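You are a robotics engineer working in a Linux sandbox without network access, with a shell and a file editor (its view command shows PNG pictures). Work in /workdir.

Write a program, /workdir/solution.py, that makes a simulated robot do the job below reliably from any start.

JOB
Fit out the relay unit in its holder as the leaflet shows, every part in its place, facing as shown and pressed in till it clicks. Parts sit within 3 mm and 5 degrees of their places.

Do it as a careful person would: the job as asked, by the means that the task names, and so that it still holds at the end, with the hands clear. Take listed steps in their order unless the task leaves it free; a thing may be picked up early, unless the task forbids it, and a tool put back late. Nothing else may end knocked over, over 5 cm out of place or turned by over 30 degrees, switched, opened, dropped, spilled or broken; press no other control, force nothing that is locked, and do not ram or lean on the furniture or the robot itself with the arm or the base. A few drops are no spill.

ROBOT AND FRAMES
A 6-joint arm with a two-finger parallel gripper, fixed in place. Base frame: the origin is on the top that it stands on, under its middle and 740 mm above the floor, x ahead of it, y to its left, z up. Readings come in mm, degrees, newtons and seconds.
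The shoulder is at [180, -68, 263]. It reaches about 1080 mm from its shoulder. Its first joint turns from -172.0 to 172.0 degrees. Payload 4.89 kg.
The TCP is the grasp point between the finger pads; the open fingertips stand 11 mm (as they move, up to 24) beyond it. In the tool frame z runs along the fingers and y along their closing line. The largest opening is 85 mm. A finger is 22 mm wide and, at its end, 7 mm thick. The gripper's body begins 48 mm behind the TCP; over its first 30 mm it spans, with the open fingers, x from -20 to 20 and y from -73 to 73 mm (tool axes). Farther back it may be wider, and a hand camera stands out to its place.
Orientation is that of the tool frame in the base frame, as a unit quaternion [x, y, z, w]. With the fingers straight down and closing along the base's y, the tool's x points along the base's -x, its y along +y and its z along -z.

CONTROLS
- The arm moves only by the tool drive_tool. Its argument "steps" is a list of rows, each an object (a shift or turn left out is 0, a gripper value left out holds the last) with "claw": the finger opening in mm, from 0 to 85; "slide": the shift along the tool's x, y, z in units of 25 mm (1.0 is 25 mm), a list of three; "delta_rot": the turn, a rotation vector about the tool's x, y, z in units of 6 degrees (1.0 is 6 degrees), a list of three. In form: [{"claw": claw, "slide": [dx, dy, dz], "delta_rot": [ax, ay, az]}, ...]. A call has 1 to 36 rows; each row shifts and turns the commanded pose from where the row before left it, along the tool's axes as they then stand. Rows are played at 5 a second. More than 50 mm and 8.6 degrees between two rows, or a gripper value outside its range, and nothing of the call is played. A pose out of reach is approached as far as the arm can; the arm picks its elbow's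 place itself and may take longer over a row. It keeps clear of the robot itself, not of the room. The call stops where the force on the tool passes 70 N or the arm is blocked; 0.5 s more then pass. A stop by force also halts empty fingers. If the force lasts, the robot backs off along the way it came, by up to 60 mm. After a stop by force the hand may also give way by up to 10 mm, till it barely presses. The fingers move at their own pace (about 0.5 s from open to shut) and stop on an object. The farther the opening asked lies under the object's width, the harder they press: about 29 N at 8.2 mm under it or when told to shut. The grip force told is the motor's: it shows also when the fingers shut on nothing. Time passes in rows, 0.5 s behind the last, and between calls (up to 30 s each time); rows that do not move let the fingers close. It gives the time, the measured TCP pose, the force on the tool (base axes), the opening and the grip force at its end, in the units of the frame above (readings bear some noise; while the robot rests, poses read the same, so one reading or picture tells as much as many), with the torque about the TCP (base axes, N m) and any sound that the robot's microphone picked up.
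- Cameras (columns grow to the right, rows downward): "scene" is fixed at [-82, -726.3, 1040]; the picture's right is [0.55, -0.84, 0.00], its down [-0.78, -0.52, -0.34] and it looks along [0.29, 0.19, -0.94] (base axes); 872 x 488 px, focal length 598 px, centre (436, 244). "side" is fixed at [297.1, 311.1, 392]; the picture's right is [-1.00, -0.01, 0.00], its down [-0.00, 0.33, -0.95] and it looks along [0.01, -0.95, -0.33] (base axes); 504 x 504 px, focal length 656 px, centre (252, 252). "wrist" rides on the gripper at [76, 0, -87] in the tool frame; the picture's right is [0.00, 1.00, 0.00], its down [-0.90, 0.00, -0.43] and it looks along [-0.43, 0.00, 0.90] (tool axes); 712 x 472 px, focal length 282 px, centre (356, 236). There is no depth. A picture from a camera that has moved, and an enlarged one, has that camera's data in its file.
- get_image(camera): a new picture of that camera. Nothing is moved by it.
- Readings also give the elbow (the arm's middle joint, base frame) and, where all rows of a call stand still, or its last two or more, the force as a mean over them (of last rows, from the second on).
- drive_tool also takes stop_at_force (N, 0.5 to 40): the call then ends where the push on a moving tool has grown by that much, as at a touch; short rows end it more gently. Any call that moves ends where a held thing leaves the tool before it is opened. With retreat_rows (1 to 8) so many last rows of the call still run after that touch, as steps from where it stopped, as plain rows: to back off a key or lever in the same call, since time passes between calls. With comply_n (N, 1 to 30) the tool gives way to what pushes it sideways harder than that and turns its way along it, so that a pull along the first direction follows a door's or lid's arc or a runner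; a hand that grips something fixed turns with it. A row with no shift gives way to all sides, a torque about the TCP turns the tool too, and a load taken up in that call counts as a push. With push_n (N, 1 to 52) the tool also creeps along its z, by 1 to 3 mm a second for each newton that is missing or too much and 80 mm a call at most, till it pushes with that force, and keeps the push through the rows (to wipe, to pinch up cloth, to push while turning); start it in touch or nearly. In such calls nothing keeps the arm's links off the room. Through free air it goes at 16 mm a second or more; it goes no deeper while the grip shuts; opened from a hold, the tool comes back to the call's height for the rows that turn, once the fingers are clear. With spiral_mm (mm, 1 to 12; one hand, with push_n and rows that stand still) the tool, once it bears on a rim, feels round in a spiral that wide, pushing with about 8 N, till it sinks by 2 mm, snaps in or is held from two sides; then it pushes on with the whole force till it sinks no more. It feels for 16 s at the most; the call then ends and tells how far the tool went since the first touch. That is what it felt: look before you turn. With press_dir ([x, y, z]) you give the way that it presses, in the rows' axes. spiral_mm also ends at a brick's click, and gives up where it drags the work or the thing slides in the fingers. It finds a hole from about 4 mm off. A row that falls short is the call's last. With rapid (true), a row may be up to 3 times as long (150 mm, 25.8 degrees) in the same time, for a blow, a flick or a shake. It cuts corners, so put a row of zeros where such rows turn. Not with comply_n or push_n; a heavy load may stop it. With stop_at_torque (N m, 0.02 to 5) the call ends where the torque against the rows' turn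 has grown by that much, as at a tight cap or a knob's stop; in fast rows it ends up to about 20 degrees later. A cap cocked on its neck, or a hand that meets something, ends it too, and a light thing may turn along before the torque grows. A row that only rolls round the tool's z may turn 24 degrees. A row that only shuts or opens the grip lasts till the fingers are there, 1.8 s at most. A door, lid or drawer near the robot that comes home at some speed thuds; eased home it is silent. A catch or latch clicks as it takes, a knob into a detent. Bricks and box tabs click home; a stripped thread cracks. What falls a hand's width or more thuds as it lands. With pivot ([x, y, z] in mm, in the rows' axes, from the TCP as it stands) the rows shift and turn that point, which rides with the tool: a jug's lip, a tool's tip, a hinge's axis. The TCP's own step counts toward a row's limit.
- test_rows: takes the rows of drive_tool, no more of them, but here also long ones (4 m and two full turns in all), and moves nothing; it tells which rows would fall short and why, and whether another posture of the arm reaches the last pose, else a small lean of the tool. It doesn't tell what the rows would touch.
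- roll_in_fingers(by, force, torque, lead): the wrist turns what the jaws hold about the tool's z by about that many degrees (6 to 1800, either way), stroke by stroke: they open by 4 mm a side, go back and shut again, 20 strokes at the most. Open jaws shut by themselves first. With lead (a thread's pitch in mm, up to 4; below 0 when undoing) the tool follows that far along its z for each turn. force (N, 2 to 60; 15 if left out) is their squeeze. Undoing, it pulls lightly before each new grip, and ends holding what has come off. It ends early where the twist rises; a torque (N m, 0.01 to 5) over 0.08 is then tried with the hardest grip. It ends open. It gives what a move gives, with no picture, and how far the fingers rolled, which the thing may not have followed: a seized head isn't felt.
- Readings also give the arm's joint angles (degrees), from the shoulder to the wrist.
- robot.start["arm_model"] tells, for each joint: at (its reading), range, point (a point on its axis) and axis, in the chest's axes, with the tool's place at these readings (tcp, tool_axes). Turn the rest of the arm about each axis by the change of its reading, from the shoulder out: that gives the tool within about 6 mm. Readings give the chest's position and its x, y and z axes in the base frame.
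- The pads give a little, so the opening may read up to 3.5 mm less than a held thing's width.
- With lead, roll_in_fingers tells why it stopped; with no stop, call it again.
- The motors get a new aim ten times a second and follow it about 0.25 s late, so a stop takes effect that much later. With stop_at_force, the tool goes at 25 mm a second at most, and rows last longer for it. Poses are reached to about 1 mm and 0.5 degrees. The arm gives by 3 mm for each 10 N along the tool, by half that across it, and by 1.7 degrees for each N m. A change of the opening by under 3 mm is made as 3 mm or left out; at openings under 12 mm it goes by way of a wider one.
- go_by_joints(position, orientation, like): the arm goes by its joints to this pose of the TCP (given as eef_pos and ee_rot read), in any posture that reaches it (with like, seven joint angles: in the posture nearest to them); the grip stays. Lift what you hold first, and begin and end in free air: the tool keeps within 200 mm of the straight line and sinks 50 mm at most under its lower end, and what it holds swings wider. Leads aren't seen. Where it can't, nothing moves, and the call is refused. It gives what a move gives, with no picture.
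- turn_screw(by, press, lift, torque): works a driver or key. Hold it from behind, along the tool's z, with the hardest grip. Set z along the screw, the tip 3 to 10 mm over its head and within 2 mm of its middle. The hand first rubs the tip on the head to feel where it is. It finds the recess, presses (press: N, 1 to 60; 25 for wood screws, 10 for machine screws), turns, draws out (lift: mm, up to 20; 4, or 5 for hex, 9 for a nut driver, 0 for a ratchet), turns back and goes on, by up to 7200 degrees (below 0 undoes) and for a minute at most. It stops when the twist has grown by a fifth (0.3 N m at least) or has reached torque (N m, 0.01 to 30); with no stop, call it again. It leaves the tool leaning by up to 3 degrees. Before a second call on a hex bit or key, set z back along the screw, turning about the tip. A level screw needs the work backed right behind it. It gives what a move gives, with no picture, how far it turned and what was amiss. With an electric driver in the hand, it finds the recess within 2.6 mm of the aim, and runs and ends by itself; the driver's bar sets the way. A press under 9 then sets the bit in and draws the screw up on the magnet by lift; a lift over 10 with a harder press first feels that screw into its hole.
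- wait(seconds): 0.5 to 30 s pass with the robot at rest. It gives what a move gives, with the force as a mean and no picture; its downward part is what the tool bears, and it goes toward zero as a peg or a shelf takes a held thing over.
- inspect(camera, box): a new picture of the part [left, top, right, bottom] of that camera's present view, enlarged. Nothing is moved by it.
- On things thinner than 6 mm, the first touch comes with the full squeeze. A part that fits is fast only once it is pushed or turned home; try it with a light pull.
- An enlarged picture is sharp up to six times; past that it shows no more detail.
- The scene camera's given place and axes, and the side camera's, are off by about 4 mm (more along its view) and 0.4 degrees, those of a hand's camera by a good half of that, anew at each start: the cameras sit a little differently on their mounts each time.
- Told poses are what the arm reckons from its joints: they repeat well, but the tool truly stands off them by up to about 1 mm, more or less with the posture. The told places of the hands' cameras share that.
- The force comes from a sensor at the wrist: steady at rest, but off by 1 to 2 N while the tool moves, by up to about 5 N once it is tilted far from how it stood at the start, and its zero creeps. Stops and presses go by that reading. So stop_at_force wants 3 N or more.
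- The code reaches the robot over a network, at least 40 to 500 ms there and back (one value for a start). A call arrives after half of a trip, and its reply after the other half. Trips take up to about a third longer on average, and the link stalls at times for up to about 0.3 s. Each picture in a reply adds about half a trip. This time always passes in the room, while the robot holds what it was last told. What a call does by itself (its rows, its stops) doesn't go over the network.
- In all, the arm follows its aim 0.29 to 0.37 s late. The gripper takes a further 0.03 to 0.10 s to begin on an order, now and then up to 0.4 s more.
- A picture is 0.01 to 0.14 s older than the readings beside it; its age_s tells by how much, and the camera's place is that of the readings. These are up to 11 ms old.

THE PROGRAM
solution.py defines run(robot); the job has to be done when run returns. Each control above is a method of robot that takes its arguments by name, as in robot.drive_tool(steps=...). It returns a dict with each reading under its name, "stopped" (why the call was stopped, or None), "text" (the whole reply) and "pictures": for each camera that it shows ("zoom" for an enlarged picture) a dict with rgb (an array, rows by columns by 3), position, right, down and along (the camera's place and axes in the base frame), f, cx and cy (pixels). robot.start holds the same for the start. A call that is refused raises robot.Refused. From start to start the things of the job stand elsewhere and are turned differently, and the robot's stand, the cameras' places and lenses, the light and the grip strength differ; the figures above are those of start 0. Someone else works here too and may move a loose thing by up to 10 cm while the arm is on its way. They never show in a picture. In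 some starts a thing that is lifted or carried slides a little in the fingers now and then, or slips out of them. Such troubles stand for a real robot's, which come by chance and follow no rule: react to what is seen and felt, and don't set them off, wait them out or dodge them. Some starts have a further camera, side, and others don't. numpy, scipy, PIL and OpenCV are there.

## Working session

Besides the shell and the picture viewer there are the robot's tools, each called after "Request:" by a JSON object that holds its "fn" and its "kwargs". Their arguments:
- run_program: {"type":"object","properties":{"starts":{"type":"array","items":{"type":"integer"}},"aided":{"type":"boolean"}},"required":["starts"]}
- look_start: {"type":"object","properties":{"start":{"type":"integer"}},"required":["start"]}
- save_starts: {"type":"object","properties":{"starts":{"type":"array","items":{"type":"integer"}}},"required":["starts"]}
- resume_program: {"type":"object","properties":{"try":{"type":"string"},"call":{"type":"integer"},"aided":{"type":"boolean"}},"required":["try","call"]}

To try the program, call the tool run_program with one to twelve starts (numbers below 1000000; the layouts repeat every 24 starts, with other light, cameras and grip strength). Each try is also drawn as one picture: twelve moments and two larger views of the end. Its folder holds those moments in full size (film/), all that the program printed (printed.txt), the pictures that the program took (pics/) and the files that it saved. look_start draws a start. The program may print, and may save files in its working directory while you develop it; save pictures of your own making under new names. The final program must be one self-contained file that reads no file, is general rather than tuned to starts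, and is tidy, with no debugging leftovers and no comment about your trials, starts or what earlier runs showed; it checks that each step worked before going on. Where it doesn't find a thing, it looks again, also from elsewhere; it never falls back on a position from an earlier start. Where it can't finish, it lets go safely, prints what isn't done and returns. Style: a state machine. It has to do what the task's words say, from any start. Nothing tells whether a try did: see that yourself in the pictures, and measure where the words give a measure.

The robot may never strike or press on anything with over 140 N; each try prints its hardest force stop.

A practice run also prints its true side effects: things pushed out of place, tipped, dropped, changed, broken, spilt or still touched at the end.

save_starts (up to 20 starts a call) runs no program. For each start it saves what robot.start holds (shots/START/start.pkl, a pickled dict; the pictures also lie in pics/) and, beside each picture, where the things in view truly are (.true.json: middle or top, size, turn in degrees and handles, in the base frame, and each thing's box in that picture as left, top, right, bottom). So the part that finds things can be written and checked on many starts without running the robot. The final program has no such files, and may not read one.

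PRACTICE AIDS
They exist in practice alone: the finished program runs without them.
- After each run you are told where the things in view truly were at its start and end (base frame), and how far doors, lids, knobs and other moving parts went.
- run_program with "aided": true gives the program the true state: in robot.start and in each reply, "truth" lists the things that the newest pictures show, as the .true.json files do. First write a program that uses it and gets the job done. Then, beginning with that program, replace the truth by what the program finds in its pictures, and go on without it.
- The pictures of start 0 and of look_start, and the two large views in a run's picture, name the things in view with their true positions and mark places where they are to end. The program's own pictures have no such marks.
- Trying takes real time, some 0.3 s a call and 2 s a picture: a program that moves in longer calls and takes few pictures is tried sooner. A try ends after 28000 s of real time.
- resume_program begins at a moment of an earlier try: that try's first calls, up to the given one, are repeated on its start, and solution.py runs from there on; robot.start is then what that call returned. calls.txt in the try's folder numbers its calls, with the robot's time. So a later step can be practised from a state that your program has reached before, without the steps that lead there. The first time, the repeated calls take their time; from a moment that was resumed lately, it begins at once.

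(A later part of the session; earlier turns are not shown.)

```bash
cd /workdir && cat src/b_things.py dev_hooks.py brief.sh t29.py t21.py
```

```text
# --------------------------------------------------------------------------------------
# The parts, the board and the order of the leaflet
# A part's frame stands under its foot; x runs along the board, y to the board's rear.
# --------------------------------------------------------------------------------------

TRAY_FLOOR = 4.0
BOARD_TOP = 19.5
SOCKET_FLOOR = 20.75
SOCKET_RIM = 27.0
RAIL_TOP = 31.0


class Kind:
    """A kind of part. body, and foot if given, are boxes (x, y, z ranges) that the jaws may take
    it by, period is the turn about z after which its outline repeats, and rack the height of
    what it stands in. rests are the ways in which it can lie on a floor."""

    def __init__(self, name, shape, body, period=360, rack=0.0, foot=None):
        self.name, self.shape, self.rack = name, shape, rack
        body, sole = np.array(body, float), shape.corners[shape.corners[:, 2] == 0]
        column = np.c_[np.maximum(sole.min(axis=0), body[:, 0]), np.minimum(sole.max(axis=0), body[:, 1])]
        column[2] = 0, body[2, 1]
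        self.grips = [(0, body), (1, body), (2, column)] + ([] if foot is None else [(1, np.array(foot))])
        self.top = np.r_[body[:2].mean(axis=1), body[2, 1]]
        self.spins = [flat_pose(0, 0, 0, angle) for angle in range(0, 360, period)]
        self.upright, self.rests = pose(rack * UP), []
        for rest in resting_poses(shape):
            rest = min((rest @ spin for spin in self.spins), key=lambda same: round(abs(same[2, 0]), 2))
            if all(rest[2, :3] @ other[2, :3] < 0.99 for other in self.rests):
                self.rests.append(rest)

    def turned_like(self, place, other):
        """Of the places that look the same as this one, that which is turned most like the other."""
        return max((place @ spin for spin in self.spins), key=lambda same: np.sum(same[:3, :3] * other[:3, :3]))

    def handiest(self, place, board):
        """Of the places that look the same as this one, that with its front up, or else facing as the board does."""
        return max((place @ spin for spin in self.spins), key=lambda same: same[:3, 1] @ (board[:3, 1] - 5 * UP))


def relay(paint):
    shape = Shape([Solid(keyed(12.7, 29, 4), 0, 6.2, "black"),
                   Solid(rectangle(12.6, 25, 0, -2), 6.2, 26.5, paint, 0.8),
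                   Solid(rectangle(10.1, 5.7, 0, -11.1), 26.5, 27, "white")])
    return Kind(paint + " relay", shape, [(-6.3, 6.3), (-14.5, 10.5), (6.2, 26.5)])


def block(name, width, poles, paint):
    places = (np.arange(poles) - (poles - 1) / 2) * 7.6
    holes = [front_mark(rectangle(4.6, 6.2, x, 13.7), -7.46, "black") for x in places]
    screws = [top_mark(circle(4.0, x, 1.3, 12), 23.9, "steel") for x in places]
    shape = Shape([Solid(keyed(width, 10.8, 3.9), 0, 6.5, paint),
                   Solid(rectangle(width - 0.2, 14.9), 6.5, 23.6, paint, 0.8)], holes + screws)
    return Kind(name, shape, [(0.1 - width / 2, width / 2 - 0.1), (-7.45, 7.45), (6.5, 23.6)])


def fuse(paint):
    blades = [Solid(rectangle(5.2, 0.8, x), 0, 6.5, "steel", faint=True) for x in (-4.6, 4.6)]
    shape = Shape([Solid(rectangle(19, 5.4), 6.5, 19, paint, 0.8)] + blades, spacing=0.5)
    return Kind(paint + " fuse", shape, [(-9.5, 9.5), (-2.7, 2.7), (6.5, 19)], 180, 3.0)


def processor():
    shape = Shape([Solid(keyed(36, 10, 4), 0, 6.9, "black"),
                   Solid(rectangle(43.8, 23.9), 6.9, 8.4, "blue", 0.2),
                   Solid(rectangle(30.9, 21, -4.4), 8.4, 17.1, "steel", 0.8),
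                   Solid(rectangle(5.3, 7.9, 17.2), 8.4, 10.5, "black", 0.6)])
    return Kind("processor module", shape, [(-19.85, 11.05), (-10.5, 10.5), (8.4, 17.1)], foot=[(-14, 14), (-5, 5), (0, 6.9)])


def buzzer():
    shape = Shape([Solid(circle(15.8, corners=12), 0, 6.5, "black"),
                   Solid(circle(23), 6.5, 17.75, "cream"),
                   Solid(circle(23), 17.75, 18.75, "cream", top_outline=circle(21))],
                  [top_mark(circle(3.7, corners=12), 18.75, "black")])
    return Kind("buzzer", shape, [(-11.5, 11.5), (-11.5, 11.5), (6.5, 17.75)], 2)


def heat_sink():
    fins = [Solid(rectangle(1.5, 24.1, (i - 3.5) * 4.06), 8.3, 26.2, "grey", 0.3) for i in range(8)]
    shape = Shape([Solid(rectangle(26, 18), 0, 5, "grey"),
                   Solid(rectangle(29.8, 24.1), 5, 8.3, "grey", 0.3)] + fins)
    return Kind("heat sink", shape, [(-15, 15), (-12, 12), (5, 26.2)], 180)


def guard():
    inside = [Mark(np.c_[rectangle(128.5, 40.8), np.full(4, 16.3 + side * z)], side * UP, "tinted", faint=True)
              for side, z in product((1, -1), (-16.3, 14.3))]
    shape = Shape([Solid(rectangle(132.5, 44.8), 0, 32.6, "tinted", 0.3)], inside, spacing=2.0)
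    return Kind("relay guard", shape, [(-66.25, 66.25), (-22.4, 22.4), (0, 32.6)], 180)


ORANGE_RELAY, BLUE_RELAY = relay("orange"), relay("blue")
TERMINAL, SUPPLY = block("terminal block", 31, 4, "green"), block("supply block", 17, 2, "grey")
YELLOW_FUSE, RED_FUSE = fuse("yellow"), fuse("red")
PROCESSOR, BUZZER, HEAT_SINK, GUARD = processor(), buzzer(), heat_sink(), guard()


class Step:
    """One part of the leaflet: its kind, its seat in the board's frame, and how deep that lies in its socket."""

    def __init__(self, name, kind, x, y, z=SOCKET_FLOOR, mouth=SOCKET_RIM):
        self.name, self.kind, self.seat, self.depth = name, kind, pose((x, y, z)), mouth - z


STEPS = [Step("K1", ORANGE_RELAY, -80, 37), Step("K2", BLUE_RELAY, -48, 37),
         Step("K3", BLUE_RELAY, -16, 37), Step("K4", ORANGE_RELAY, 16, 37),
         Step("U1", PROCESSOR, -64, -10),
         Step("F1", YELLOW_FUSE, -2, -9), Step("F2", RED_FUSE, 34, -9),
         Step("B1", BUZZER, 82, -9), Step("U2", HEAT_SINK, 76, 37),
         Step("X1", TERMINAL, -75, -46), Step("X2", TERMINAL, -20, -46), Step("X3", SUPPLY, 60, -46),
         Step("rails", GUARD, -32, 37, BOARD_TOP, RAIL_TOP)]


def board_sockets():
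    sockets = [(keyed(18.5, 34.7, 5.7, x, 37), SOCKET_RIM, "white") for x in (-80, -48, -16, 16)]
    sockets += [(keyed(41.7, 15.7, 5.7, -64, -10), SOCKET_RIM, "white"),
                (rectangle(31.8, 23.7, 76, 37), 25.5, "white"),
                (circle(22, 82, -9, 12), 26.55, "white"),
                (keyed(22.7, 16.7, 5.7, 60, -46), SOCKET_RIM, "white")]
    sockets += [(keyed(36.7, 16.7, 5.7, x, -46), SOCKET_RIM, "green") for x in (-75, -20)]
    sockets += [(rectangle(20, 6.9, x, -9), SOCKET_RIM, "black") for x in (-2, 34)]
    solids = [Solid(outline, BOARD_TOP, top, paint) for outline, top, paint in sockets]
    for x in (-92.75, 28.75):
        solids += [Solid(rectangle(4.6, 39.2, x, 37), BOARD_TOP, 28, "black"),
                   Solid(rectangle(4.6, 39.2, x, 37), 28, RAIL_TOP, "black", top_outline=rectangle(2, 36, x, 37))]
    return solids


BOARD = Shape(board_sockets(), spacing=1.5)
HOLDER = Solid(rectangle(228, 140), 0, BOARD_TOP - 0.2, "steel")
BOARD_AFAR = Shape(board_sockets() + [Solid(rectangle(212, 121), 0, BOARD_TOP, "green"), HOLDER], spacing=3.0)
BOARD_BODY = Shape(board_sockets() + [HOLDER, Solid(rectangle(240, 154), 0, 5, "steel")], spacing=3.0, faces=False)
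TRAY_AFAR = Shape([Solid(rectangle(200, 250), 0, 12, "white")], spacing=6.0)
TRAY = Shape([Solid(rectangle(200, 250), 0, TRAY_FLOOR, "white")]
             + [Solid(rectangle(6, 250, x), 0, 12, "white") for x in (-97, 97)]
             + [Solid(rectangle(200, 6, 0, y), 0, 12, "white") for y in (-122, 122)], spacing=4.0, faces=False)
FUSE_STAND = Shape([Solid(rectangle(83.5, 27.7), 0, 3.2, "black", 0.5)]
                   + [Solid(rectangle(25.2, 12, x), 3.2, 9.6, "black") for x in (-25, 25)], spacing=1.5)
LEAFLET_FOOT = Shape([Solid(rectangle(420, 14, 0, 7), 0, 3, "white")], spacing=2.0)
LEAFLET = Shape([Solid(rectangle(450, 210, 0, 101), 0, 275, "white", top_outline=rectangle(470, 50, 0, 145))],
                spacing=10.0, faces=False)


# --------------------------------------------------------------------------------------
# The hand, in the tool frame
# --------------------------------------------------------------------------------------

CAMERA_ON_TOOL = pose((75.67, 0.06, -86.94), turn((0, -25.5, 0)) @ turn((0, 0, 90)))
WIDEST = 85


def fingertip(opening):
    """How far the fingertips stand beyond the TCP."""
    return np.sqrt(57.5 ** 2 - (opening / 2 - 5.6) ** 2) - 33.0


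@lru_cache(maxsize=None)
def hand_shape(opening):
    tip, half = fingertip(opening), opening / 2
    solids = [Solid(rectangle(40, 146), -78, -54, "black"), Solid(circle(86, corners=8), -200, -72, "black"),
              Solid(rectangle(76, 50, 63), -112, -62, "black")]
    for side in (-1, 1):
        def section(width, inner, outer):
            return rectangle(width, outer - inner, 0, side * (inner + outer) / 2)
        solids += [Solid(section(22, half, half + 7.5), tip - 37.5, tip, "black"),
                   Solid(section(16, half + 7, half + 14), tip - 37.5, tip - 11, "black"),
                   Solid(section(40, min(half, 16), 73), -54, tip - 37.5, "black",
                         top_outline=section(38, half + 2, half + 24))]
    return Shape(solids, spacing=3.0)


# ---- development hooks ----
import pickle as _pickle, time as _time
np.set_printoptions(precision=2, suppress=True, linewidth=200)
_LOG = []
_TRACE = open('trace.txt', 'w')
_print = print


def _say(*a):
    _print(*a, file=_TRACE, flush=True)


def print(*a):
    _print(*a)
    _say(*a)


def _short(place):
    return np.r_[place[:3, 3], turn_of(place)].round(2)


class _Spy:
    def __init__(self, robot):
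        self._robot, self.start, self.Refused, self.n = robot, robot.start, robot.Refused, 0

    def __getattr__(self, name):
        def call(**kw):
            t = _time.time()
            self.n += 1
            reply = getattr(self._robot, name)(**kw)
            rest = {k: (np.round(v, 2).tolist() if k != 'steps' and not isinstance(v, str) else v) for k, v in kw.items() if k != 'steps'}
            extra = [l[:90] for l in reply['text'].split('\n') if l.split(':')[0] not in ('joints allow a turn about the tool\'s z of', 't', 'eef_pos', 'ee_rot', 'force', 'wrist_torque', 'opening', 'gripper_force', 'joint angles', 'elbow', 'chest position', 'chest axes', 'mean force')]
            if name in ('inspect', 'get_image'):
                p = list(reply['pictures'].values())[0]
                _LOG.append({k: v for k, v in p.items() if k != 'rgb'} | {'png': cv2.imencode('.jpg', p['rgb'][:, :, ::-1], [cv2.IMWRITE_JPEG_QUALITY, 97, cv2.IMWRITE_JPEG_SAMPLING_FACTOR, cv2.IMWRITE_JPEG_SAMPLING_FACTOR_444])[1], 'call': self.n, 'camera': kw['camera'], 'truth': reply.get('truth')})
                _say(f'    [{self.n}] pic {len(_LOG) - 1} {kw["camera"]} f{p["f"]:.0f} ({_time.time() - t:.1f}s)')
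            else:
                _say(f'    [{self.n}] {name} {len(kw.get("steps", ()))} {rest or ""} t{reply.get("t")} p{reply.get("eef_pos")} F{reply.get("force")} op{reply.get("opening")}/{reply.get("gripper_force")} {" | ".join(extra)[:300]} ({_time.time() - t:.1f}s)')
            self.truth = reply.get('truth', getattr(self, 'truth', None))
            return reply
        return call


def _dump(b):
    return dict(board=b.board, trays=b.trays, leaflet=b.leaflet, stands=b.stands, bare=b.bare_spot, fitted=[s.name for s in b.fitted], parts=[(p.kind.name, p.place) for p in b.parts])


def _tag(**kw):
    _LOG[-1].update(kw)


_DROPS, _RESUME, _FIRST, _UPTO, _SEED, _WHERE = [], None, None, 13, 0, None


class _Enough(Exception):
    pass


def _mishap(job):
    """Practice only: lets the part fall on purpose, to try the recovery."""
    if job.step.name in _DROPS:
        _DROPS.remove(job.step.name)
        rng = np.random.default_rng([_SEED, len(job.fitted), int(abs(job.robot.start['eef_pos'][0]) * 10)])
        start, end = job.arm.place @ job.in_hand, job.move.goal
        spot, height, lean = start[:3, 3] + rng.uniform(0, 1) * (end - start)[:3, 3] + rng.normal(0, 15, 3), rng.uniform(60, 80), rng.uniform(-25, 45)
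        if _WHERE:
            spot, height, lean = _WHERE(job, rng)
        tool = job.arm.place @ pose(axes=turn((0, lean, 0)))
        tool = shifted(tool, spot * (1, 1, 0) - (tool @ job.in_hand)[:3, 3] - 50 * UP)
        tool = job.raised(tool, height)
        _say('MISHAP', _short(tool @ job.in_hand), lean)
        if not job.passable(*job.route(tool)):
            return
        job.arm.move(*job.route(tool))
        job.arm.grip(job.move.width + 10)
        job.arm.move(job.raised(job.arm.place, 90))
        job.arm.grip(0)
        job.check_grip()


_run, _step_done = run, Job.step_done


def _done(job):
    state = _step_done(job)
    if len(job.fitted) >= _UPTO and state is not State.LEAVE:
        raise _Enough()
    return state


Job.step_done = _done


def run(robot):
    try:
        spy = _Spy(robot)
        if _FIRST:
            STEPS.sort(key=lambda step: step.name not in _FIRST)
        if _RESUME:
            spy.start = _pickle.load(open(f'/workdir/shots/{_RESUME[0] % 24}/start.pkl', 'rb')) | {k: v for k, v in robot.start.items() if k != 'pictures'}
            spy.start['pictures'] = spy.get_image(camera='wrist')['pictures']
            job = Job(spy)
            job.fitted += STEPS[:_RESUME[1]]
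            job.arm.move(job.raised(job.arm.place, 100))
            job.run()
        else:
            _run(spy)
    except _Enough:
        pass
    finally:
        _pickle.dump(_LOG, open('log.pkl', 'wb'))
#!/bin/bash
# brief.sh run [from-pattern]: the trace without robot calls
grep -v '^    \[[0-9]*\] \(drive\|test\)\|^>> \(APPROACH\|GRASP\|ALIGN\|PRESS\|RELEASE\|CARRY\)\|^board\|^found\|^stand\|^push 15\|^plan' runs/$1/trace.txt | sed 's/  */ /g; s/array(//g; s/ \[[0-9]*\] pic \([0-9]*\) wrist.*/#\1/' | awk '/^#/{printf "%s ",$0;next}{print}' | cut -c1-${2:-170}
from t21 import *
def case(r,upto,place,others=True):
    b=bench_of(r,upto); st=STEPS[upto]; kind=st.kind
    b.parts=[]; part=Part(kind,kind.handiest(pose(place[:3],turn(place[3:])),b.board)); b.parts.append(part)
    b.bare_spot=b.board@pose((0,-170,0))
    halts=[b.bare_spot@flat_pose(0,0,0,yaw)@r for r in kind.rests for yaw in range(0,360,45)]
    p=Planner(b,part,b.board@st.seat,halts); print(r,kind.name,'in board',carry(inverse(b.board),part.middle),'in leaflet',carry(inverse(b.leaflet),part.middle),'grasps',np.isfinite(p.costs[0]).sum())
    m=next(p.first_moves(),None)
    if m: tell(b,part,m)
    t=time.time(); d=list(islice(p.drags(),20)); print("   drags",len(d),[(round(pitch_of(s)),e@b.board[:3,:3]) for s,e in d[:7:3]],round(time.time()-t))
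    return b,part,p
if __name__=='__main__':
    case('021_start1',7,[397.53,-640.29,18.5,-28.01,177.56,-0.37])
    case('021_start2',5,[278.53,-627.3,22.54,-90.32,12.13,-9.84])
    case('021_start2',5,[277.45,-631.51,27.88,-108.36,19.07,-16.3])
    case('021_start1',5,[207.37,-959.73,10.,-88.93,-40.82,78.91])
    case('021_start1',5,[208.09,-955.99,6.2,-74.86,-60.01,60.4])
    case('021_start1',6,[257.19,-670.05,29.99,-67.61,73.26,65.07])
from lib import *
import lib
lib._say=lambda *a: print('   ',*a)
def bench_of(r,upto):
    L=load(r); s=int(r.split('start')[1])%24
    links=Links(pickle.load(open(f'shots/{s}/start.pkl','rb')))
    z=[z for z in L if z.get('tag')=='over'][0]; board=[z for z in L if z.get('step')][-1]['board']; v=hand_view(z)
    trays=[t for _,t in Sweep([v], board, (450, 250), 6, 170).best(TRAY_AFAR, np.eye(4), 2, (-90, 90))]
    leaf=Sweep([v], board @ pose((0, 190, 0)), (200, 90), 4, 220).best(LEAFLET_FOOT, np.eye(4), 1, (-30, 30))[0][1]
    b=Bench(links,board,trays,leaf,STEPS[:upto])
    places={}
    for z in L:
        if z.get('place') is not None: places.setdefault(z['step'],z['place'])
    b.parts=[Part(s.kind,places[s.name]) for s in STEPS[upto:] if s.name in places]
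    if 'F2' in places: b.stands=[pose((places['F1'][:3,3]+places['F2'][:3,3])/2*(1,1,0)+4*UP,places['F1'][:3,:3])]
    return b
def tell(b,part,m):
    print('      pitch',round(pitch_of(part.place@m.tool)),round(pitch_of(m.goal@m.tool)),'w',m.width,'tool',m.tool[:3,3].round(1),'open',m.pick_opening,m.release_opening,'last',m.last,'goal up',m.goal[2,:3].round(1),'cam',(m.goal@m.tool)[:3,0]@b.board[:3,:3])
if __name__=='__main__':
    b=bench_of('016_start14',0); b.fitted=[]
    for st in STEPS:
        part=b.parts[0]; t=time.time(); holds_of(st.kind); t1=time.time(); p=Planner(b,part,b.board@st.seat); m=next(p.first_moves())
        print(st.name,len(p.owners),round(t1-t,1),round(time.time()-t1,1)); tell(b,part,m)
        b.parts.pop(0); b.fitted.append(st)
```

```bash
cd /workdir && cat src/a_geometry.py
```

```text
from copy import copy
from enum import Enum, auto
from functools import lru_cache
from itertools import islice, product

import cv2
import numpy as np
from scipy.spatial import ConvexHull
from scipy.spatial.transform import Rotation


# --------------------------------------------------------------------------------------
# Poses (4 x 4 matrices; mm and degrees)
# --------------------------------------------------------------------------------------

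UP = np.array([0.0, 0.0, 1.0])


def turn(vector):
    return Rotation.from_rotvec(np.asarray(vector, float), degrees=True).as_matrix()


def turn_of(matrix):
    return Rotation.from_matrix(matrix[:3, :3]).as_rotvec(degrees=True)


def pose(place=(0, 0, 0), axes=None):
    result = np.eye(4)
    result[:3, 3] = place
    if axes is not None:
        result[:3, :3] = axes
    return result


def flat_pose(x, y, z, yaw):
    return pose((x, y, z), turn((0, 0, yaw)))


def inverse(frame):
    return pose(-frame[:3, :3].T @ frame[:3, 3], frame[:3, :3].T)


def carry(frame, points):
    return np.asarray(points, float) @ frame[:3, :3].T + frame[:3, 3]


def shifted(frame, by):
    return pose(frame[:3, 3] + by, frame[:3, :3])


def unit(vectors):
    vectors = np.asarray(vectors, float)
    return vectors / np.maximum(np.linalg.norm(vectors, axis=-1, keepdims=True), 1e-9)


def heading(vector):
    return np.degrees(np.arctan2(vector[1], vector[0]))


def wrapped(angle):
    return (angle + 180.0) % 360.0 - 180.0


def best_first(options):
    """Tuples in the order of their first entry, a score, from the highest down."""
    return sorted(options, key=lambda option: -option[0])


def apart(a, b):
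    """Distance and angle between two poses."""
    return np.linalg.norm(a[:3, 3] - b[:3, 3]), np.linalg.norm(turn_of(inverse(a) @ b))


# --------------------------------------------------------------------------------------
# Shapes: unions of convex solids, with the edges and faces that a camera sees of them
# --------------------------------------------------------------------------------------

def rectangle(width, depth, x=0.0, y=0.0):
    return np.array([(-1, -1), (1, -1), (1, 1), (-1, 1)]) * (width / 2, depth / 2) + (x, y)


def keyed(width, depth, cut, x=0.0, y=0.0):
    """A rectangle with its two rear corners cut off."""
    w, d = width / 2, depth / 2
    outline = [(-w, -d), (w, -d), (w, d - cut), (w - cut, d), (cut - w, d), (-w, d - cut)]
    return np.array(outline) + (x, y)


def circle(diameter, x=0.0, y=0.0, corners=24):
    angles = np.arange(corners) * 2 * np.pi / corners
    return np.c_[np.cos(angles), np.sin(angles)] * diameter / 2 + (x, y)


class Solid:
    """An upright convex prism; fillet is the radius of its edges. A faint one seldom shows."""

    def __init__(self, outline, bottom, top, paint, fillet=0.0, top_outline=None, faint=False):
        n = len(outline)
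        upper = outline if top_outline is None else top_outline
        self.paint, self.fillet, self.faint = paint, fillet, faint
        self.corners = np.r_[np.c_[outline, np.full(n, bottom)], np.c_[upper, np.full(n, top)]]
        self.faces = [list(range(n))[::-1], list(range(n, 2 * n))]
        self.faces += [[i, (i + 1) % n, n + (i + 1) % n, n + i] for i in range(n)]
        rings = [self.corners[face] for face in self.faces]
        self.normals = unit([np.cross(r[1] - r[0], r[2] - r[1]) for r in rings])
        self.offsets = np.array([normal @ r[0] for normal, r in zip(self.normals, rings)])
        self.edges = []
        for i in range(n):
            j = (i + 1) % n
            self.edges += [(i, j, 0, 2 + i), (n + i, n + j, 1, 2 + i), (j, n + j, 2 + i, 2 + j)]

    def depth(self, points):
        """How far the points lie inside (below zero: at least that far outside)."""
        return -(points @ self.normals.T - self.offsets).max(axis=-1)

    def hides(self, eye, points, margin):
        """Which points lie behind this solid, grown by margin, as seen from eye."""
        if self.paint == "tinted":
            return np.zeros(len(points), bool)
        start = self.normals @ eye - self.offsets - margin
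        rate = (points - eye) @ self.normals.T
        rate = np.where(np.abs(rate) < 1e-9, 1e-9, rate)
        along = -start / rate
        enter = np.where(rate < 0, along, 0.0).max(axis=1)
        leave = np.where(rate > 0, along, 1.0).min(axis=1)
        return enter < np.minimum(leave, 1.0)


class Mark:
    """A flat patch on a face: a label, a hole, a screw head."""

    def __init__(self, corners, normal, paint, faint=False):
        self.corners, self.normal = np.array(corners, float), np.array(normal, float)
        self.paint, self.faint = paint, faint


def top_mark(outline, z, paint):
    return Mark(np.c_[outline, np.full(len(outline), z)], UP, paint)


def front_mark(outline, y, paint):
    return Mark(np.c_[outline[:, 0], np.full(len(outline), y), outline[:, 1]], (0, -1, 0), paint)


def spots_on(corners, spacing):
    """Points spread evenly over a flat convex polygon, clear of its rim."""
    middle = corners.mean(axis=0)
    along = unit(corners[1] - corners[0])
    normal = unit(np.cross(along, corners[2] - corners[1]))
    axes = np.array([along, np.cross(normal, along)])
    flat = (corners - middle) @ axes.T
    ticks = []
    for low, high in zip(flat.min(axis=0), flat.max(axis=0)):
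        count = max(1, round((high - low) / spacing))
        ticks.append(low + (high - low) * (np.arange(count) + 0.5) / count)
    grid = np.stack(np.meshgrid(*ticks), axis=-1).reshape(-1, 2)
    inside = [cv2.pointPolygonTest(flat.astype(np.float32), tuple(spot), True) > 0.5 for spot in grid]
    return middle + grid[inside] @ axes


class Shape:
    """Solids and marks, sampled along their edges and over their faces."""

    def __init__(self, solids, marks=(), spacing=1.0, faces=True):
        self.solids, self.marks = list(solids), list(marks)
        self.corners = np.concatenate([solid.corners for solid in self.solids])
        self.cores = np.array([solid.corners.mean(axis=0) for solid in self.solids])
        self.middle = (self.corners.min(axis=0) + self.corners.max(axis=0)) / 2
        self.radius = np.linalg.norm(self.corners - self.middle, axis=1).max()
        self.sample_edges(spacing)
        if faces:
            self.sample_faces(3 * spacing)

    def sample_edges(self, spacing):
        lines = []
        for number, solid in enumerate(self.solids):
            for i, j, a, b in solid.edges:
                lines.append((solid.corners[i], solid.corners[j], solid.normals[a], solid.normals[b],
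                              (solid.fillet, number, solid.faint)))
        for mark in self.marks:
            for a, b in zip(mark.corners, np.roll(mark.corners, -1, axis=0)):
                lines.append((a, b, mark.normal, mark.normal, (0.0, -1, mark.faint)))
        rows = []
        for a, b, left, right, traits in lines:
            length = np.linalg.norm(b - a)
            count, rim = max(1, int(length / spacing)), min(0.5, (traits[0] + 0.3) / length)
            for t in rim + (1 - 2 * rim) * (np.arange(count) + 0.5) / count:
                rows.append(np.r_[a + (b - a) * t, (b - a) / length, left, right, traits])
        rows = np.array(rows)
        self.points, self.runs, self.left, self.right = (rows[:, k:k + 3] for k in (0, 3, 6, 9))
        self.fillets, self.owners, self.faint = rows[:, 12], rows[:, 13].astype(int), rows[:, 14] > 0
        self.bend = np.sum(self.left * self.right, axis=1)

    def sample_faces(self, spacing):
        rows = []
        for mark in self.marks:
            rows += [(spot, mark.normal, -1, mark.paint) for spot in spots_on(mark.corners, spacing)
                     if not mark.faint]
        marked = np.array([row[0] for row in rows]).reshape(-1, 3)
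        for number, solid in enumerate(self.solids):
            for face, normal in zip(solid.faces, solid.normals):
                rows += [(spot, normal, number, solid.paint) for spot in spots_on(solid.corners[face], spacing)
                         if not solid.faint and np.all(np.linalg.norm(marked - spot, axis=1) > spacing)]
        self.spots, self.facing, self.spot_owners, self.paints = (np.array(column) for column in zip(*rows))

    def hidden(self, eye, points, owners):
        result = np.zeros(len(points), bool)
        for number, solid in enumerate(self.solids):
            result |= solid.hides(eye, points, -0.04) & (owners != number)
        return result

    def seen_edges(self, eye):
        """Index, place and 'is on the outline' of the edge samples that show from eye."""
        sight = unit(eye - self.points)
        left, right = np.sum(sight * self.left, axis=1), np.sum(sight * self.right, axis=1)
        outline = (left > 0) != (right > 0)
        crease = (np.minimum(left, right) > 0.12) & (self.bend < 0.9)
        mark = (self.owners < 0) & (left > 0.25)
        middle = unit(self.left + self.right)
        grazing = unit(np.cross(sight, self.runs))
        grazing *= np.sign(np.sum(grazing * middle, axis=1))[:, None]
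        core = self.points - self.fillets[:, None] * (self.left + self.right) / (1 + self.bend)[:, None]
        points = core + self.fillets[:, None] * np.where(outline[:, None], grazing, middle)
        index = np.flatnonzero(outline | crease | mark)
        index = index[~self.hidden(eye, self.points[index], self.owners[index])]
        return index, points[index], outline[index]

    def seen_spots(self, eye):
        """Index of the face samples that show from eye."""
        index = np.flatnonzero(np.sum(unit(eye - self.spots) * self.facing, axis=1) > 0.3)
        return index[~self.hidden(eye, self.spots[index], self.spot_owners[index])]


def resting_poses(shape):
    """The poses in which the shape rests on a level floor, its middle over the origin."""
    hull, found = ConvexHull(shape.corners), []
    for *down, offset in hull.equations:
        height = -(shape.middle @ down + offset)
        touching = shape.corners[np.abs(shape.corners @ down + offset) < 0.3]
        axes = Rotation.align_vectors([-UP], [down])[0].as_matrix()
        foot = cv2.convexHull(((touching - shape.middle) @ axes.T)[:, :2].astype(np.float32))
        if cv2.pointPolygonTest(foot, (0, 0), True) > 0.5 and all(rest[2, :3] @ down > -0.99 for rest in found):
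            found.append(pose(height * UP - axes @ shape.middle, axes))
    return found


def gap(first, second, enough=10.0):
    """The room between two (place, shape), told up to 'enough'; below zero they overlap."""
    least = enough
    for (place, shape), (other_place, other) in ((first, second), (second, first)):
        points = carry(inverse(other_place) @ place, np.r_[shape.points, shape.cores])
        low, high = other.corners.min(axis=0) - enough, other.corners.max(axis=0) + enough
        points = points[np.all((points > low) & (points < high), axis=1)]
        if len(points):
            least = min(least, *(-solid.depth(points).max() for solid in other.solids))
    return least


def lowest(place, shape):
    return carry(place, shape.corners)[:, 2].min()


class Relief:
    """A map of how high things stand over the table round a centre, a cell to the millimetre."""

    HALF = 800

    def __init__(self, centre, bodies):
        self.corner = np.rint(centre[:2]) - self.HALF
        self.heights = np.zeros((2 * self.HALF, 2 * self.HALF), np.float32)
        for place, shape in bodies:
            for solid in shape.solids:
                self.add(place, solid)

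    def add(self, place, solid):
        columns, rows = self.cells(carry(place, solid.corners))
        window = np.s_[columns.min():columns.max() + 1, rows.min():rows.max() + 1]
        feet = np.moveaxis(np.mgrid[window], 0, -1) + self.corner - place[:2, 3]
        normals = solid.normals @ place[:3, :3].T
        rising = normals[:, 2] >= 0
        levels = (solid.offsets - feet @ normals[:, :2].T) / np.where(rising, 1, -1) / (np.abs(normals[:, 2]) + 1e-6)
        top, bottom = levels[..., rising].min(axis=-1), levels[..., ~rising].max(axis=-1)
        self.heights[window] = np.maximum(self.heights[window], np.where(top >= bottom, top + place[2, 3], 0))

    def cells(self, points):
        cells = np.clip(np.rint(points[..., :2] - self.corner), 0, 2 * self.HALF - 1).astype(int)
        return cells[..., 0], cells[..., 1]

    def at(self, points):
        return self.heights[self.cells(points)]

    def headroom(self, spots, points):
        """For each spot, how high the points that are set off from it stay over things."""
        columns, rows = self.cells(np.array([spots.min(axis=0) + points.min(axis=0), spots.max(axis=0) + points.max(axis=0)]))
        highest = self.heights[columns[0]:columns[1] + 1, rows[0]:rows[1] + 1].max()
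        points = spots[:, None] + points[points[:, 2] <= points[:, 2].min() + highest]
        return (points[..., 2] - self.at(points)).min(axis=1)

    def widened(self, margin):
        """The same map, with everything wider by the margin all round."""
        result = copy(self)
        result.heights = cv2.dilate(self.heights, cv2.getStructuringElement(cv2.MORPH_ELLIPSE, (2 * margin + 1,) * 2))
        return result
```

```bash
cd /workdir && cat src/c_vision.py
```

```text
# --------------------------------------------------------------------------------------
# Pictures, and fitting a shape to their edges
# --------------------------------------------------------------------------------------

EDGE_NOISE = 0.3

# Each paint: its tints from palest to fullest as (log R/G, log B/G), the scatter about them,
# and its least and greatest brightness as a log ratio to the picture's bright parts.
PAINTS = {
    "orange": ((0.22, -0.14), (0.52, -0.45), (0.68, -1.40), 0.10, -1.3, 1.0),
    "red": ((0.35, -0.02), (1.70, -0.20), 0.14, -1.7, 1.0),
    "yellow": ((0.12, -0.45), (0.21, -2.20), 0.12, -1.6, 1.0),
    "green": ((-0.22, -0.16), (-1.10, -0.75), 0.10, -1.6, 1.0),
    "blue": ((-0.10, 0.21), (-0.40, 0.52), (-0.90, 0.66), 0.10, -1.7, 1.0),
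    "cream": ((0.02, -0.07), (0.05, -0.13), 0.035, -0.7, 1.0),
    "tinted": ((-0.07, 0.02), (-0.20, 0.06), 0.035, -0.9, 0.4),
    "grey": ((0.00, 0.01), (-0.04, 0.06), 0.05, -1.6, -0.1),
    "steel": ((0.00, 0.00), (-0.16, 0.06), 0.07, -2.0, 1.0),
    "white": ((0.00, 0.00), (0.02, -0.06), 0.09, -0.5, 1.0),
    "black": ((0.00, 0.00), (-0.05, 0.05), 0.15, -4.0, -0.9),
}


def camera_pose(picture):
    axes = np.c_[picture["right"], picture["down"], picture["along"]]
    return pose(picture["position"], Rotation.from_matrix(axes).as_matrix())


def sample(image, pixels):
    x, y = (np.atleast_2d(pixels[..., k] - 0.5).astype(np.float32) for k in (0, 1))
    values = cv2.remap(image, x, y, cv2.INTER_LINEAR, borderMode=cv2.BORDER_REPLICATE)
    return values.reshape(pixels.shape[:-1] + image.shape[2:])


class View:
    """A picture and its camera. blockers are (place, shape) that may hide what is sought."""

    def __init__(self, picture, mount=None, cast=(0.0, 0.0), blockers=()):
        self.rgb, self.cast = picture["rgb"], np.array(cast)
        self.bright = np.log(np.percentile(self.rgb[::3, ::3].max(axis=2), 90) + 8.0)
        self.tone = cv2.GaussianBlur(np.sqrt(self.rgb.astype(np.float32) + 4), (0, 0), 0.8)
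        grain = np.median(np.linalg.norm(self.tone[::3, 2::3] - self.tone[::3, :-2:3], axis=2))
        self.faint = max(0.2, 3 * grain)
        self.told = camera_pose(picture)
        self.frame = self.told if mount is None else self.told @ mount
        self.focal, self.centre = picture["f"], np.array([picture["cx"], picture["cy"]], float)
        self.size = np.array(self.rgb.shape[1::-1], float)
        self.blockers = list(blockers)

    @property
    def eye(self):
        return self.frame[:3, 3]

    def local(self, points):
        return (points - self.eye) @ self.frame[:3, :3]

    def project(self, points):
        local = self.local(points)
        return local[..., :2] / np.maximum(local[..., 2:], 1e-3) * self.focal + self.centre

    def shows(self, points, margin=0.8):
        """Which points lie in the picture and behind no blocker."""
        pixels = self.project(points)
        result = np.all((pixels > 4) & (pixels < self.size - 4), axis=1)
        for place, shape in self.blockers:
            back = inverse(place)
            eye, near = carry(back, self.eye), carry(back, points)
            for solid in shape.solids:
                if solid.depth(eye) < -margin:
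                    result &= ~solid.hides(eye, near, margin)
        return result

    def clear(self):
        """A mask of the picture, 255 where no blocker stands."""
        mask = np.full(self.rgb.shape[:2], 255, np.uint8)
        for place, shape in self.blockers:
            for solid in shape.solids:
                corners = carry(place, solid.corners)
                if self.local(corners)[:, 2].min() > 5:
                    cv2.fillConvexPoly(mask, cv2.convexHull(self.project(corners).astype(np.int32)), 0)
        return mask

    def tints(self, colours):
        logs = np.log(colours.astype(np.float32) + 8)
        return logs[..., ::2] - logs[..., 1:2] - self.cast, logs.max(axis=-1) - self.bright

    def likeness(self, colours, paint):
        """How much each colour looks like the paint, from 0 to 1. Any colour may show through a tinted part."""
        *shades, scatter, darkest, brightest = PAINTS[paint]
        (tints, light), off = self.tints(colours), np.inf
        for pale, full in zip(shades, shades[1:]):
            span = np.subtract(full, pale)
            nearest = pale + np.clip((tints - pale) @ span / (span @ span), 0, 1)[..., None] * span
            allowed = scatter * (1 + np.linalg.norm(nearest - shades[0], axis=-1))
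            off = np.minimum(off, np.linalg.norm(tints - nearest, axis=-1) / allowed)
        beyond = np.maximum(np.maximum(darkest - light, light - brightest), 0) / 0.15
        return np.maximum(np.exp(-0.5 * (off ** 2 + beyond ** 2)), 0.65 * (paint == "tinted")).astype(np.float32)

    def edge_samples(self, shape, place):
        """Places, picture normals and weights of the shape's edge samples in this picture."""
        index, points, outline = shape.seen_edges(carry(inverse(place), self.eye))
        points, runs = carry(place, points), shape.runs[index] @ place[:3, :3].T
        runs = unit(self.project(points + 0.1 * runs) - self.project(points))
        weights = np.where(outline | (shape.owners[index] < 0), 1.0, 0.3) * np.where(shape.faint[index], 0.2, 1.0)
        keep = self.shows(points)
        return points[keep], np.c_[-runs[:, 1], runs[:, 0]][keep], weights[keep]

    def edge_misses(self, shape, place, reach):
        """For each edge sample: its place, the way that moves it across its edge in the picture,
        how far it lies off the picture's nearest edge (mm), that edge's strength, and a weight."""
        points, normals, weights = self.edge_samples(shape, place)
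        if not len(points):
            return points, points, weights, weights, weights
        local, pixels = self.local(points), self.project(points)
        scale = self.focal / local[:, 2]
        span = max(2.0, reach * np.median(scale))
        steps = np.arange(-span - 1.5, span + 1.6, 0.5)
        line = pixels[:, None] + normals[:, None] * steps[None, :, None]
        runs = np.c_[normals[:, 1], -normals[:, 0]][:, None]
        profile = sum(sample(self.tone, line + runs * shift) for shift in (-2, 0, 2)) / 3
        slope, steps = np.linalg.norm(profile[:, 4:] - profile[:, :-4], axis=2), steps[3:-3]
        before, here, after = slope[:, :-2], slope[:, 1:-1], slope[:, 2:]
        peak = (here >= before) & (here > after) & (here > self.faint)
        merit = peak * np.minimum(here, 1.5) * np.exp(-0.5 * (steps / (0.6 * span)) ** 2)
        best = np.arange(len(points)), merit.argmax(axis=1)
        before, here, after = before[best], here[best], after[best]
        offset = steps[best[1]] + 0.25 * (before - after) / np.minimum(before - 2 * here + after, -1e-6)
        strength = np.where(merit[best] > 0, np.minimum(here, 1.0), 0.0)
        pulls = np.c_[normals, -np.sum(normals * local[:, :2], axis=1) / local[:, 2]] @ self.frame[:3, :3].T
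        return points, pulls, np.where(strength > 0, -offset / scale, 0.0), strength, weights

    def support(self, shape, place):
        """The share of the shape's edges that the picture bears out, and how many there are."""
        points, _, misses, strength, weights = self.edge_misses(shape, place, 0.6)
        if not len(points):
            return 0.0, 0.0
        allowed = np.maximum(0.3, 1.0 * self.local(points)[:, 2] / self.focal)
        borne = np.minimum(strength / (2 * self.faint), 1.0) * np.exp(-0.5 * (misses / allowed) ** 4)
        return np.average(borne, weights=weights), weights.sum()

    def paint_match(self, shape, place):
        """How well the picture's colours are those of the shape's faces, and how many show."""
        index = shape.seen_spots(carry(inverse(place), self.eye))
        index = index[self.shows(carry(place, shape.spots[index]))]
        if not len(index):
            return 0.0, 0.0
        colours, paints = sample(self.rgb, self.project(carry(place, shape.spots[index]))), shape.paints[index]
        groups = [self.likeness(colours[paints == paint], paint) for paint in np.unique(paints)]
        return np.average([g.mean() for g in groups], weights=[len(g) ** 0.5 for g in groups]), len(index)


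def motion_rows(points, pulls, about):
    """How each miss grows with a shift (mm) and a turn (degrees) in the frame 'about'."""
    levers = np.radians(np.cross(points - about[:3, 3], pulls))
    return np.c_[pulls @ about[:3, :3], levers @ about[:3, :3]]


def robust_step(rows, misses, weights, state, spread, reach):
    """The step that best cancels the misses, while the state keeps within its spread of zero."""
    step = np.zeros(len(state))
    for _ in range(5):
        trust = weights / (1 + ((misses + rows @ step) / (0.3 * reach)) ** 2) / EDGE_NOISE ** 2
        normal = rows.T @ (rows * trust[:, None]) + np.diag(spread ** -2.0)
        step = -np.linalg.solve(normal, rows.T @ (trust * misses) + state / spread ** 2)
    return step


def moved(place, state, about):
    return about @ pose(state[:3], turn(state[3:6])) @ inverse(about) @ place


def fit(views, shape, place, spread, reaches, about=None):
    """The place near the given one where the shape's edges best meet those of the pictures.
    spread says how far it may be off, along and about the axes of 'about' (or its own)."""
    about = place if about is None else about
    state, spread = np.zeros(6), np.array(spread, float)
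    for reach in reaches:
        found = [view.edge_misses(shape, moved(place, state, about), reach) for view in views]
        points, pulls, misses, strength, weights = (np.concatenate(column) for column in zip(*found))
        rows = motion_rows(points, pulls, shifted(about, about[:3, :3] @ state[:3]))
        state += robust_step(rows, misses, strength * weights, state, spread, reach)
    return moved(place, state, about)


def support(views, shape, place):
    shares, counts = np.array([view.support(shape, place) for view in views]).T
    return float(shares @ counts / max(counts.sum(), 20.0))


def paint_match(views, shape, place):
    shares, counts = np.array([view.paint_match(shape, place) for view in views]).T
    return float(shares @ counts / max(counts.sum(), 1.0))


def merit(views, shape, place):
    """From 0 to 1: how surely the pictures show the shape at this place."""
    return support(views, shape, place) * (0.25 + 0.75 * paint_match(views, shape, place))


class Sweep:
    """Searches a level area for shapes, on a grid of places and turns. The pictures are laid
    onto the level of each edge and face that a shape shows from above."""

    DIRECTIONS = 8

    def __init__(self, views, centre, half_size, cell, reach):
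        self.views, self.centre, self.cell = views, centre, cell
        self.inner = np.ceil(np.array(half_size) / cell).astype(int)
        self.border = int(reach / cell) + 2
        self.size = 2 * (self.inner + self.border) + 1
        self.maps, self.soft = {}, {}
        for view, fineness in product(views, (1, 2)):
            blur = 0.4 * cell / fineness * view.focal / np.linalg.norm(view.eye - centre[:3, 3])
            self.soft[view, fineness] = cv2.GaussianBlur(np.dstack([view.rgb, view.clear()]), (0, 0), max(blur, 0.5))

    def laid(self, view, level, fineness):
        """The picture and the mask of what it shows, on the grid at this level."""
        step = self.cell / fineness
        corner = -(self.inner + self.border) * self.cell
        size = tuple(int(n) for n in self.size * fineness)
        origin = view.local(carry(self.centre, (*corner, 0)) * (1, 1, 0) + UP * level * self.cell)
        axes = view.frame[:3, :3].T @ self.centre[:3, :2] * step
        lens = np.array([[view.focal, 0, view.centre[0] - 0.5], [0, view.focal, view.centre[1] - 0.5], [0, 0, 1]])
        laid = cv2.warpPerspective(self.soft[view, fineness], lens @ np.c_[axes, origin], size, flags=cv2.INTER_LINEAR | cv2.WARP_INVERSE_MAP)
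        return laid[..., :3], cv2.erode(laid[..., 3], np.ones((3, 3))) > 250

    def blend(self, layers):
        total = sum(layer * shown for layer, shown in layers)
        count = sum(shown.astype(np.float32) for _, shown in layers)
        return np.where(count > 0, total / np.maximum(count, 1), 0.2).astype(np.float32)

    def edge_maps(self, level):
        if level not in self.maps:
            layers = []
            for view in self.views:
                colours, shown = self.laid(view, level, 2)
                tone = np.sqrt(colours.astype(np.float32) + 4)
                dx, dy = cv2.Sobel(tone, -1, 1, 0, scale=0.25), cv2.Sobel(tone, -1, 0, 1, scale=0.25)
                xx, xy, yy = ((a * b).sum(axis=2) for a, b in ((dx, dx), (dx, dy), (dy, dy)))
                slope = np.sqrt(xx + yy)
                strength, doubled = slope ** 2 / (slope ** 2 + 0.5), np.arctan2(2 * xy, xx - yy)
                responses = [strength * np.maximum(np.cos(doubled - 2 * np.pi * k / self.DIRECTIONS), 0) ** 2
                             for k in range(self.DIRECTIONS)]
                layers.append((np.array([cv2.dilate(r, np.ones((3, 3)))[::2, ::2] for r in responses]), shown[::2, ::2]))
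            self.maps[level] = self.blend(layers)
        return self.maps[level]

    def paint_map(self, level, paint):
        if (level, paint) not in self.maps:
            layers = [self.laid(view, level, 1) for view in self.views]
            self.maps[level, paint] = self.blend([(view.likeness(colours, paint), shown)
                                                  for view, (colours, shown) in zip(self.views, layers)])
        return self.maps[level, paint]

    def mean_over(self, points, maps):
        """For each place on the grid, the mean of the maps at the points set off from it."""
        width, height = 2 * self.inner + 1
        total = np.zeros((height, width), np.float32)
        for (x, y), layer in zip(np.rint(points[:, :2] / self.cell).astype(int) + self.border, maps):
            total += layer[y:y + height, x:x + width]
        return total / len(points)

    def best(self, shape, rest, count, turns=(0, 360), apart_by=None):
        """The likeliest (score, place) of the shape, lying as in 'rest' but for a shift and a yaw."""
        above = carry(inverse(rest), carry(rest, shape.middle) + 3000 * UP)
        index, points, _ = shape.seen_edges(above)
        points, runs = carry(rest, points), shape.runs[index] @ rest[:3, :3].T
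        level = np.flatnonzero((np.abs(runs[:, 2]) < 0.65) & ~shape.faint[index])
        level = level[::1 + len(level) // 90]
        points, runs = points[level], runs[level]
        index = shape.seen_spots(above)
        index = index[::1 + len(index) // 90]
        spots = carry(rest, shape.spots[index])
        edges = [self.edge_maps(round(z / self.cell)) for z in points[:, 2]]
        paints = [self.paint_map(round(z / self.cell), paint) for z, paint in zip(spots[:, 2], shape.paints[index])]
        scores, yaws = 0.0, 0.0
        for yaw in np.arange(*turns, min(10.0, np.degrees(1.5 * self.cell / shape.radius))):
            spin = turn((0, 0, yaw))
            normals = np.rint((heading(spin @ runs.T) + 90) * self.DIRECTIONS / 180).astype(int) % self.DIRECTIONS
            score = self.mean_over(points @ spin.T, [maps[k] for maps, k in zip(edges, normals)])
            score *= 0.25 + 0.75 * self.mean_over(spots @ spin.T, paints)
            scores, yaws = np.maximum(score, scores), np.where(score > scores, yaw, yaws)
        found = []
        for _ in range(count):
            row, column = np.unravel_index(scores.argmax(), scores.shape)
            x, y = (np.array([column, row]) - self.inner) * self.cell
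            place = self.centre @ flat_pose(x, y, -self.centre[2, 3], yaws[row, column]) @ rest
            found.append((float(scores[row, column]), place))
            cv2.circle(scores, (int(column), int(row)), int((apart_by or 0.5 * shape.radius) / self.cell), 0, -1)
        return found


def pinpoint(views, shape, guess, within, turned_by=10, spins=(0,)):
    """The merit and place of a shape that rests near the guess, or is spun from it by one of spins."""
    middle = carry(guess, shape.middle) * (1, 1, 0)
    sweep = Sweep(views, pose(middle), (within, within), max(0.8, shape.radius / 50), 1.1 * shape.radius)
    roughs = [rough for spin in spins
              for _, rough in sweep.best(shape, shifted(guess, -middle), 3, (spin - turned_by, spin + turned_by), 2.0)]
    places = [fit(views, shape, rough, (1.5, 1.5, 0.4, 0.3, 0.3, 3), (1.0, 0.7, 0.5), pose(carry(rough, shape.middle)))
              for rough in [guess] + roughs]
    return max(((merit(views, shape, place), place) for place in places), key=lambda option: option[0])


def locate(views, kind, near):
    """The merit and place of a part within 20 mm of a point, however it lies or leans. The
    first picture, from above, gives likely turns; the others tell how far off it is."""
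    shape, steps = kind.shape, np.arange(70) + 0.5
    sweep = Sweep(views[:1], pose(near * (1, 1, 0)), (20, 20), max(1.0, shape.radius / 25), 1.1 * shape.radius)
    tilts = [turn((np.degrees(np.arccos(1 - 2 * step / len(steps))), 0, 0)) @ turn((0, 0, 137.5 * step)) for step in steps]
    guesses = [guess for axes in [rest[:3, :3] for rest in [kind.upright, *kind.rests]] + tilts
               for guess in sweep.best(shape, pose(near[2] * UP - axes @ shape.middle, axes), 1)]
    found = []
    for _, guess in sorted(guesses, key=lambda guess: -guess[0])[:24]:
        middle = carry(guess, shape.middle)
        sight = (views[0].eye - middle) / (views[0].eye - middle)[2]
        guess = max((shifted(guess, (height - middle[2]) * sight) for height in np.arange(2, 42 + shape.radius, 2)),
                    key=lambda place: merit(views[1:], shape, place) + 0.3 * paint_match(views[1:], shape, place))
        for reaches in ((3.0, 2.0, 1.5), (1.5, 1.0, 0.7, 0.5)):
            guess = fit(views, shape, guess, (2, 2, 2, 6, 6, 6), reaches, pose(carry(guess, shape.middle)))
        found.append((merit(views, shape, guess) + 0.02 * guess[2, 2], guess))
    return max(found, key=lambda option: option[0])


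def nought_side(view, place):
    """On which side of a fuse's top the nought of its rating stands: 1 for its right, -1 for
    its left, and 0 where the picture doesn't tell."""
    x, y = np.meshgrid(np.arange(-45, 46) / 10, np.arange(-26, 27) / 10)
    top = carry(place, np.dstack([x, y, np.full(x.shape, 19.0)]))
    if unit(view.eye - top[26, 45]) @ place[:3, 2] < 0.35 or view.shows(top.reshape(-1, 3)).mean() < 0.8:
        return 0
    colours = sample(view.rgb, view.project(top)).astype(np.float32) + 4
    ink = colours.min(axis=2) / colours.max(axis=2)
    ring = (np.hypot(x / 1.6, y / 2.4) < 1) & (np.hypot(x / 0.65, y / 1.6) > 1)
    match = cv2.matchTemplate(ink, cv2.GaussianBlur(ring.astype(np.float32), (0, 0), 2)[6:-6, 28:-28], cv2.TM_CCOEFF_NORMED)
    left, right = match[:, :20].max(), match[:, -20:].max()
    return int(np.sign(right - left)) if max(left, right) > 0.55 and abs(right - left) > 0.15 else 0


def clutter(view, points):
    """How unevenly the picture looks along a grid of points; a bare table gives next to nothing."""
    if not view.shows(points.reshape(-1, 3)).all():
        return np.inf
    tone = sample(view.tone, view.project(points))
    return max(np.percentile(np.linalg.norm(np.diff(tone, axis=axis), axis=2), 99.5) for axis in (0, 1))


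def find_in_hand(view, shape, tool, gripped):
    """The support and place of a held shape that was at 'gripped' on the tool. Between the
    pads it may have sagged and tilted, and, less likely, have slid sideways."""
    closing = tool[:3, 1]
    level = unit(np.cross(closing, UP))
    pads = pose(carry(tool, (0, 0, 18)), np.c_[level, closing, np.cross(level, closing)])
    options = []
    for grid, enough in ((([0], range(0, 8), (0, -5, 5)), 0.55), ((range(-4, 5, 2), range(-2, 16, 2), range(-36, 37, 6)), 0)):
        for aside, sag, tilt in product(*grid):
            guess = moved(tool @ gripped, np.array([aside, 0, -sag, 0, tilt, 0]), pads)
            place = fit([view], shape, guess, (0.08, 0.7, 1.0, 0.7, 1.5, 1.5), (1.0, 0.6), pads)
            share = support([view], shape, place)
            options.append((share - 0.04 * abs(aside) - 0.004 * abs(sag) - 0.004 * abs(tilt), share, place))
        _, share, place = max(options, key=lambda option: option[0])
        if share > enough:
            break
    return share, place


def calibrate(views, board):
    """Fits the board's place and the hand camera's true seat together; returns both. Each
    picture also gets a small shift of its own, for the arm's error in that posture."""
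    sightings = []
    for view in views:
        rough = Sweep([view], board, (10, 10), 1.5, 110).best(BOARD, np.eye(4), 1, (-4, 4))[0][1]
        sightings.append(fit([view], BOARD, rough, (3, 3, 4, 0.3, 0.3, 2), (2.0, 1.5, 1.0, 0.7)))
    board = flat_pose(*sightings[0][:2, 3], 0, np.median([wrapped(heading(s[:3, 0]) - heading(board[:3, 0]))
                                                          for s in sightings]) + heading(board[:3, 0]))
    shifts = [carry(board, BOARD.middle) - carry(sighting, BOARD.middle) for sighting in sightings]
    state = np.r_[np.zeros(12), np.ravel(shifts)]
    spread = np.r_[10, 10, 0.7, 0.1, 0.1, 3, 3, 3, 3, 0.2, 0.2, 0.2, np.full(3 * len(views), 0.15)]
    for reach in (1.5, 1.0, 0.7, 0.5):
        place, mount, found = moved(board, state, board), pose(state[6:9], turn(state[9:12])), []
        for k, view in enumerate(views):
            view.frame = shifted(view.told @ mount, state[12 + 3 * k:15 + 3 * k])
            points, pulls, misses, strength, weights = view.edge_misses(BOARD, place, reach)
            own = np.kron(np.eye(len(views))[k], -pulls)
            rows = np.c_[motion_rows(points, pulls, place), -motion_rows(points, pulls, view.frame), own]
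            found.append((rows, misses, strength * weights))
        state += robust_step(*(np.concatenate(column) for column in zip(*found)), state, spread, reach)
    return moved(board, state, board), pose(state[6:9], turn(state[9:12]))


def colour_cast(view, trays):
    """The tint that the camera gives to the trays' plain grey."""
    spots = np.concatenate([carry(tray, TRAY_AFAR.spots[TRAY_AFAR.facing[:, 2] > 0.5]) for tray in trays])
    tints, _ = view.tints(sample(view.rgb, view.project(spots[view.shows(spots)])))
    return view.cast + np.median(tints, axis=0)
```

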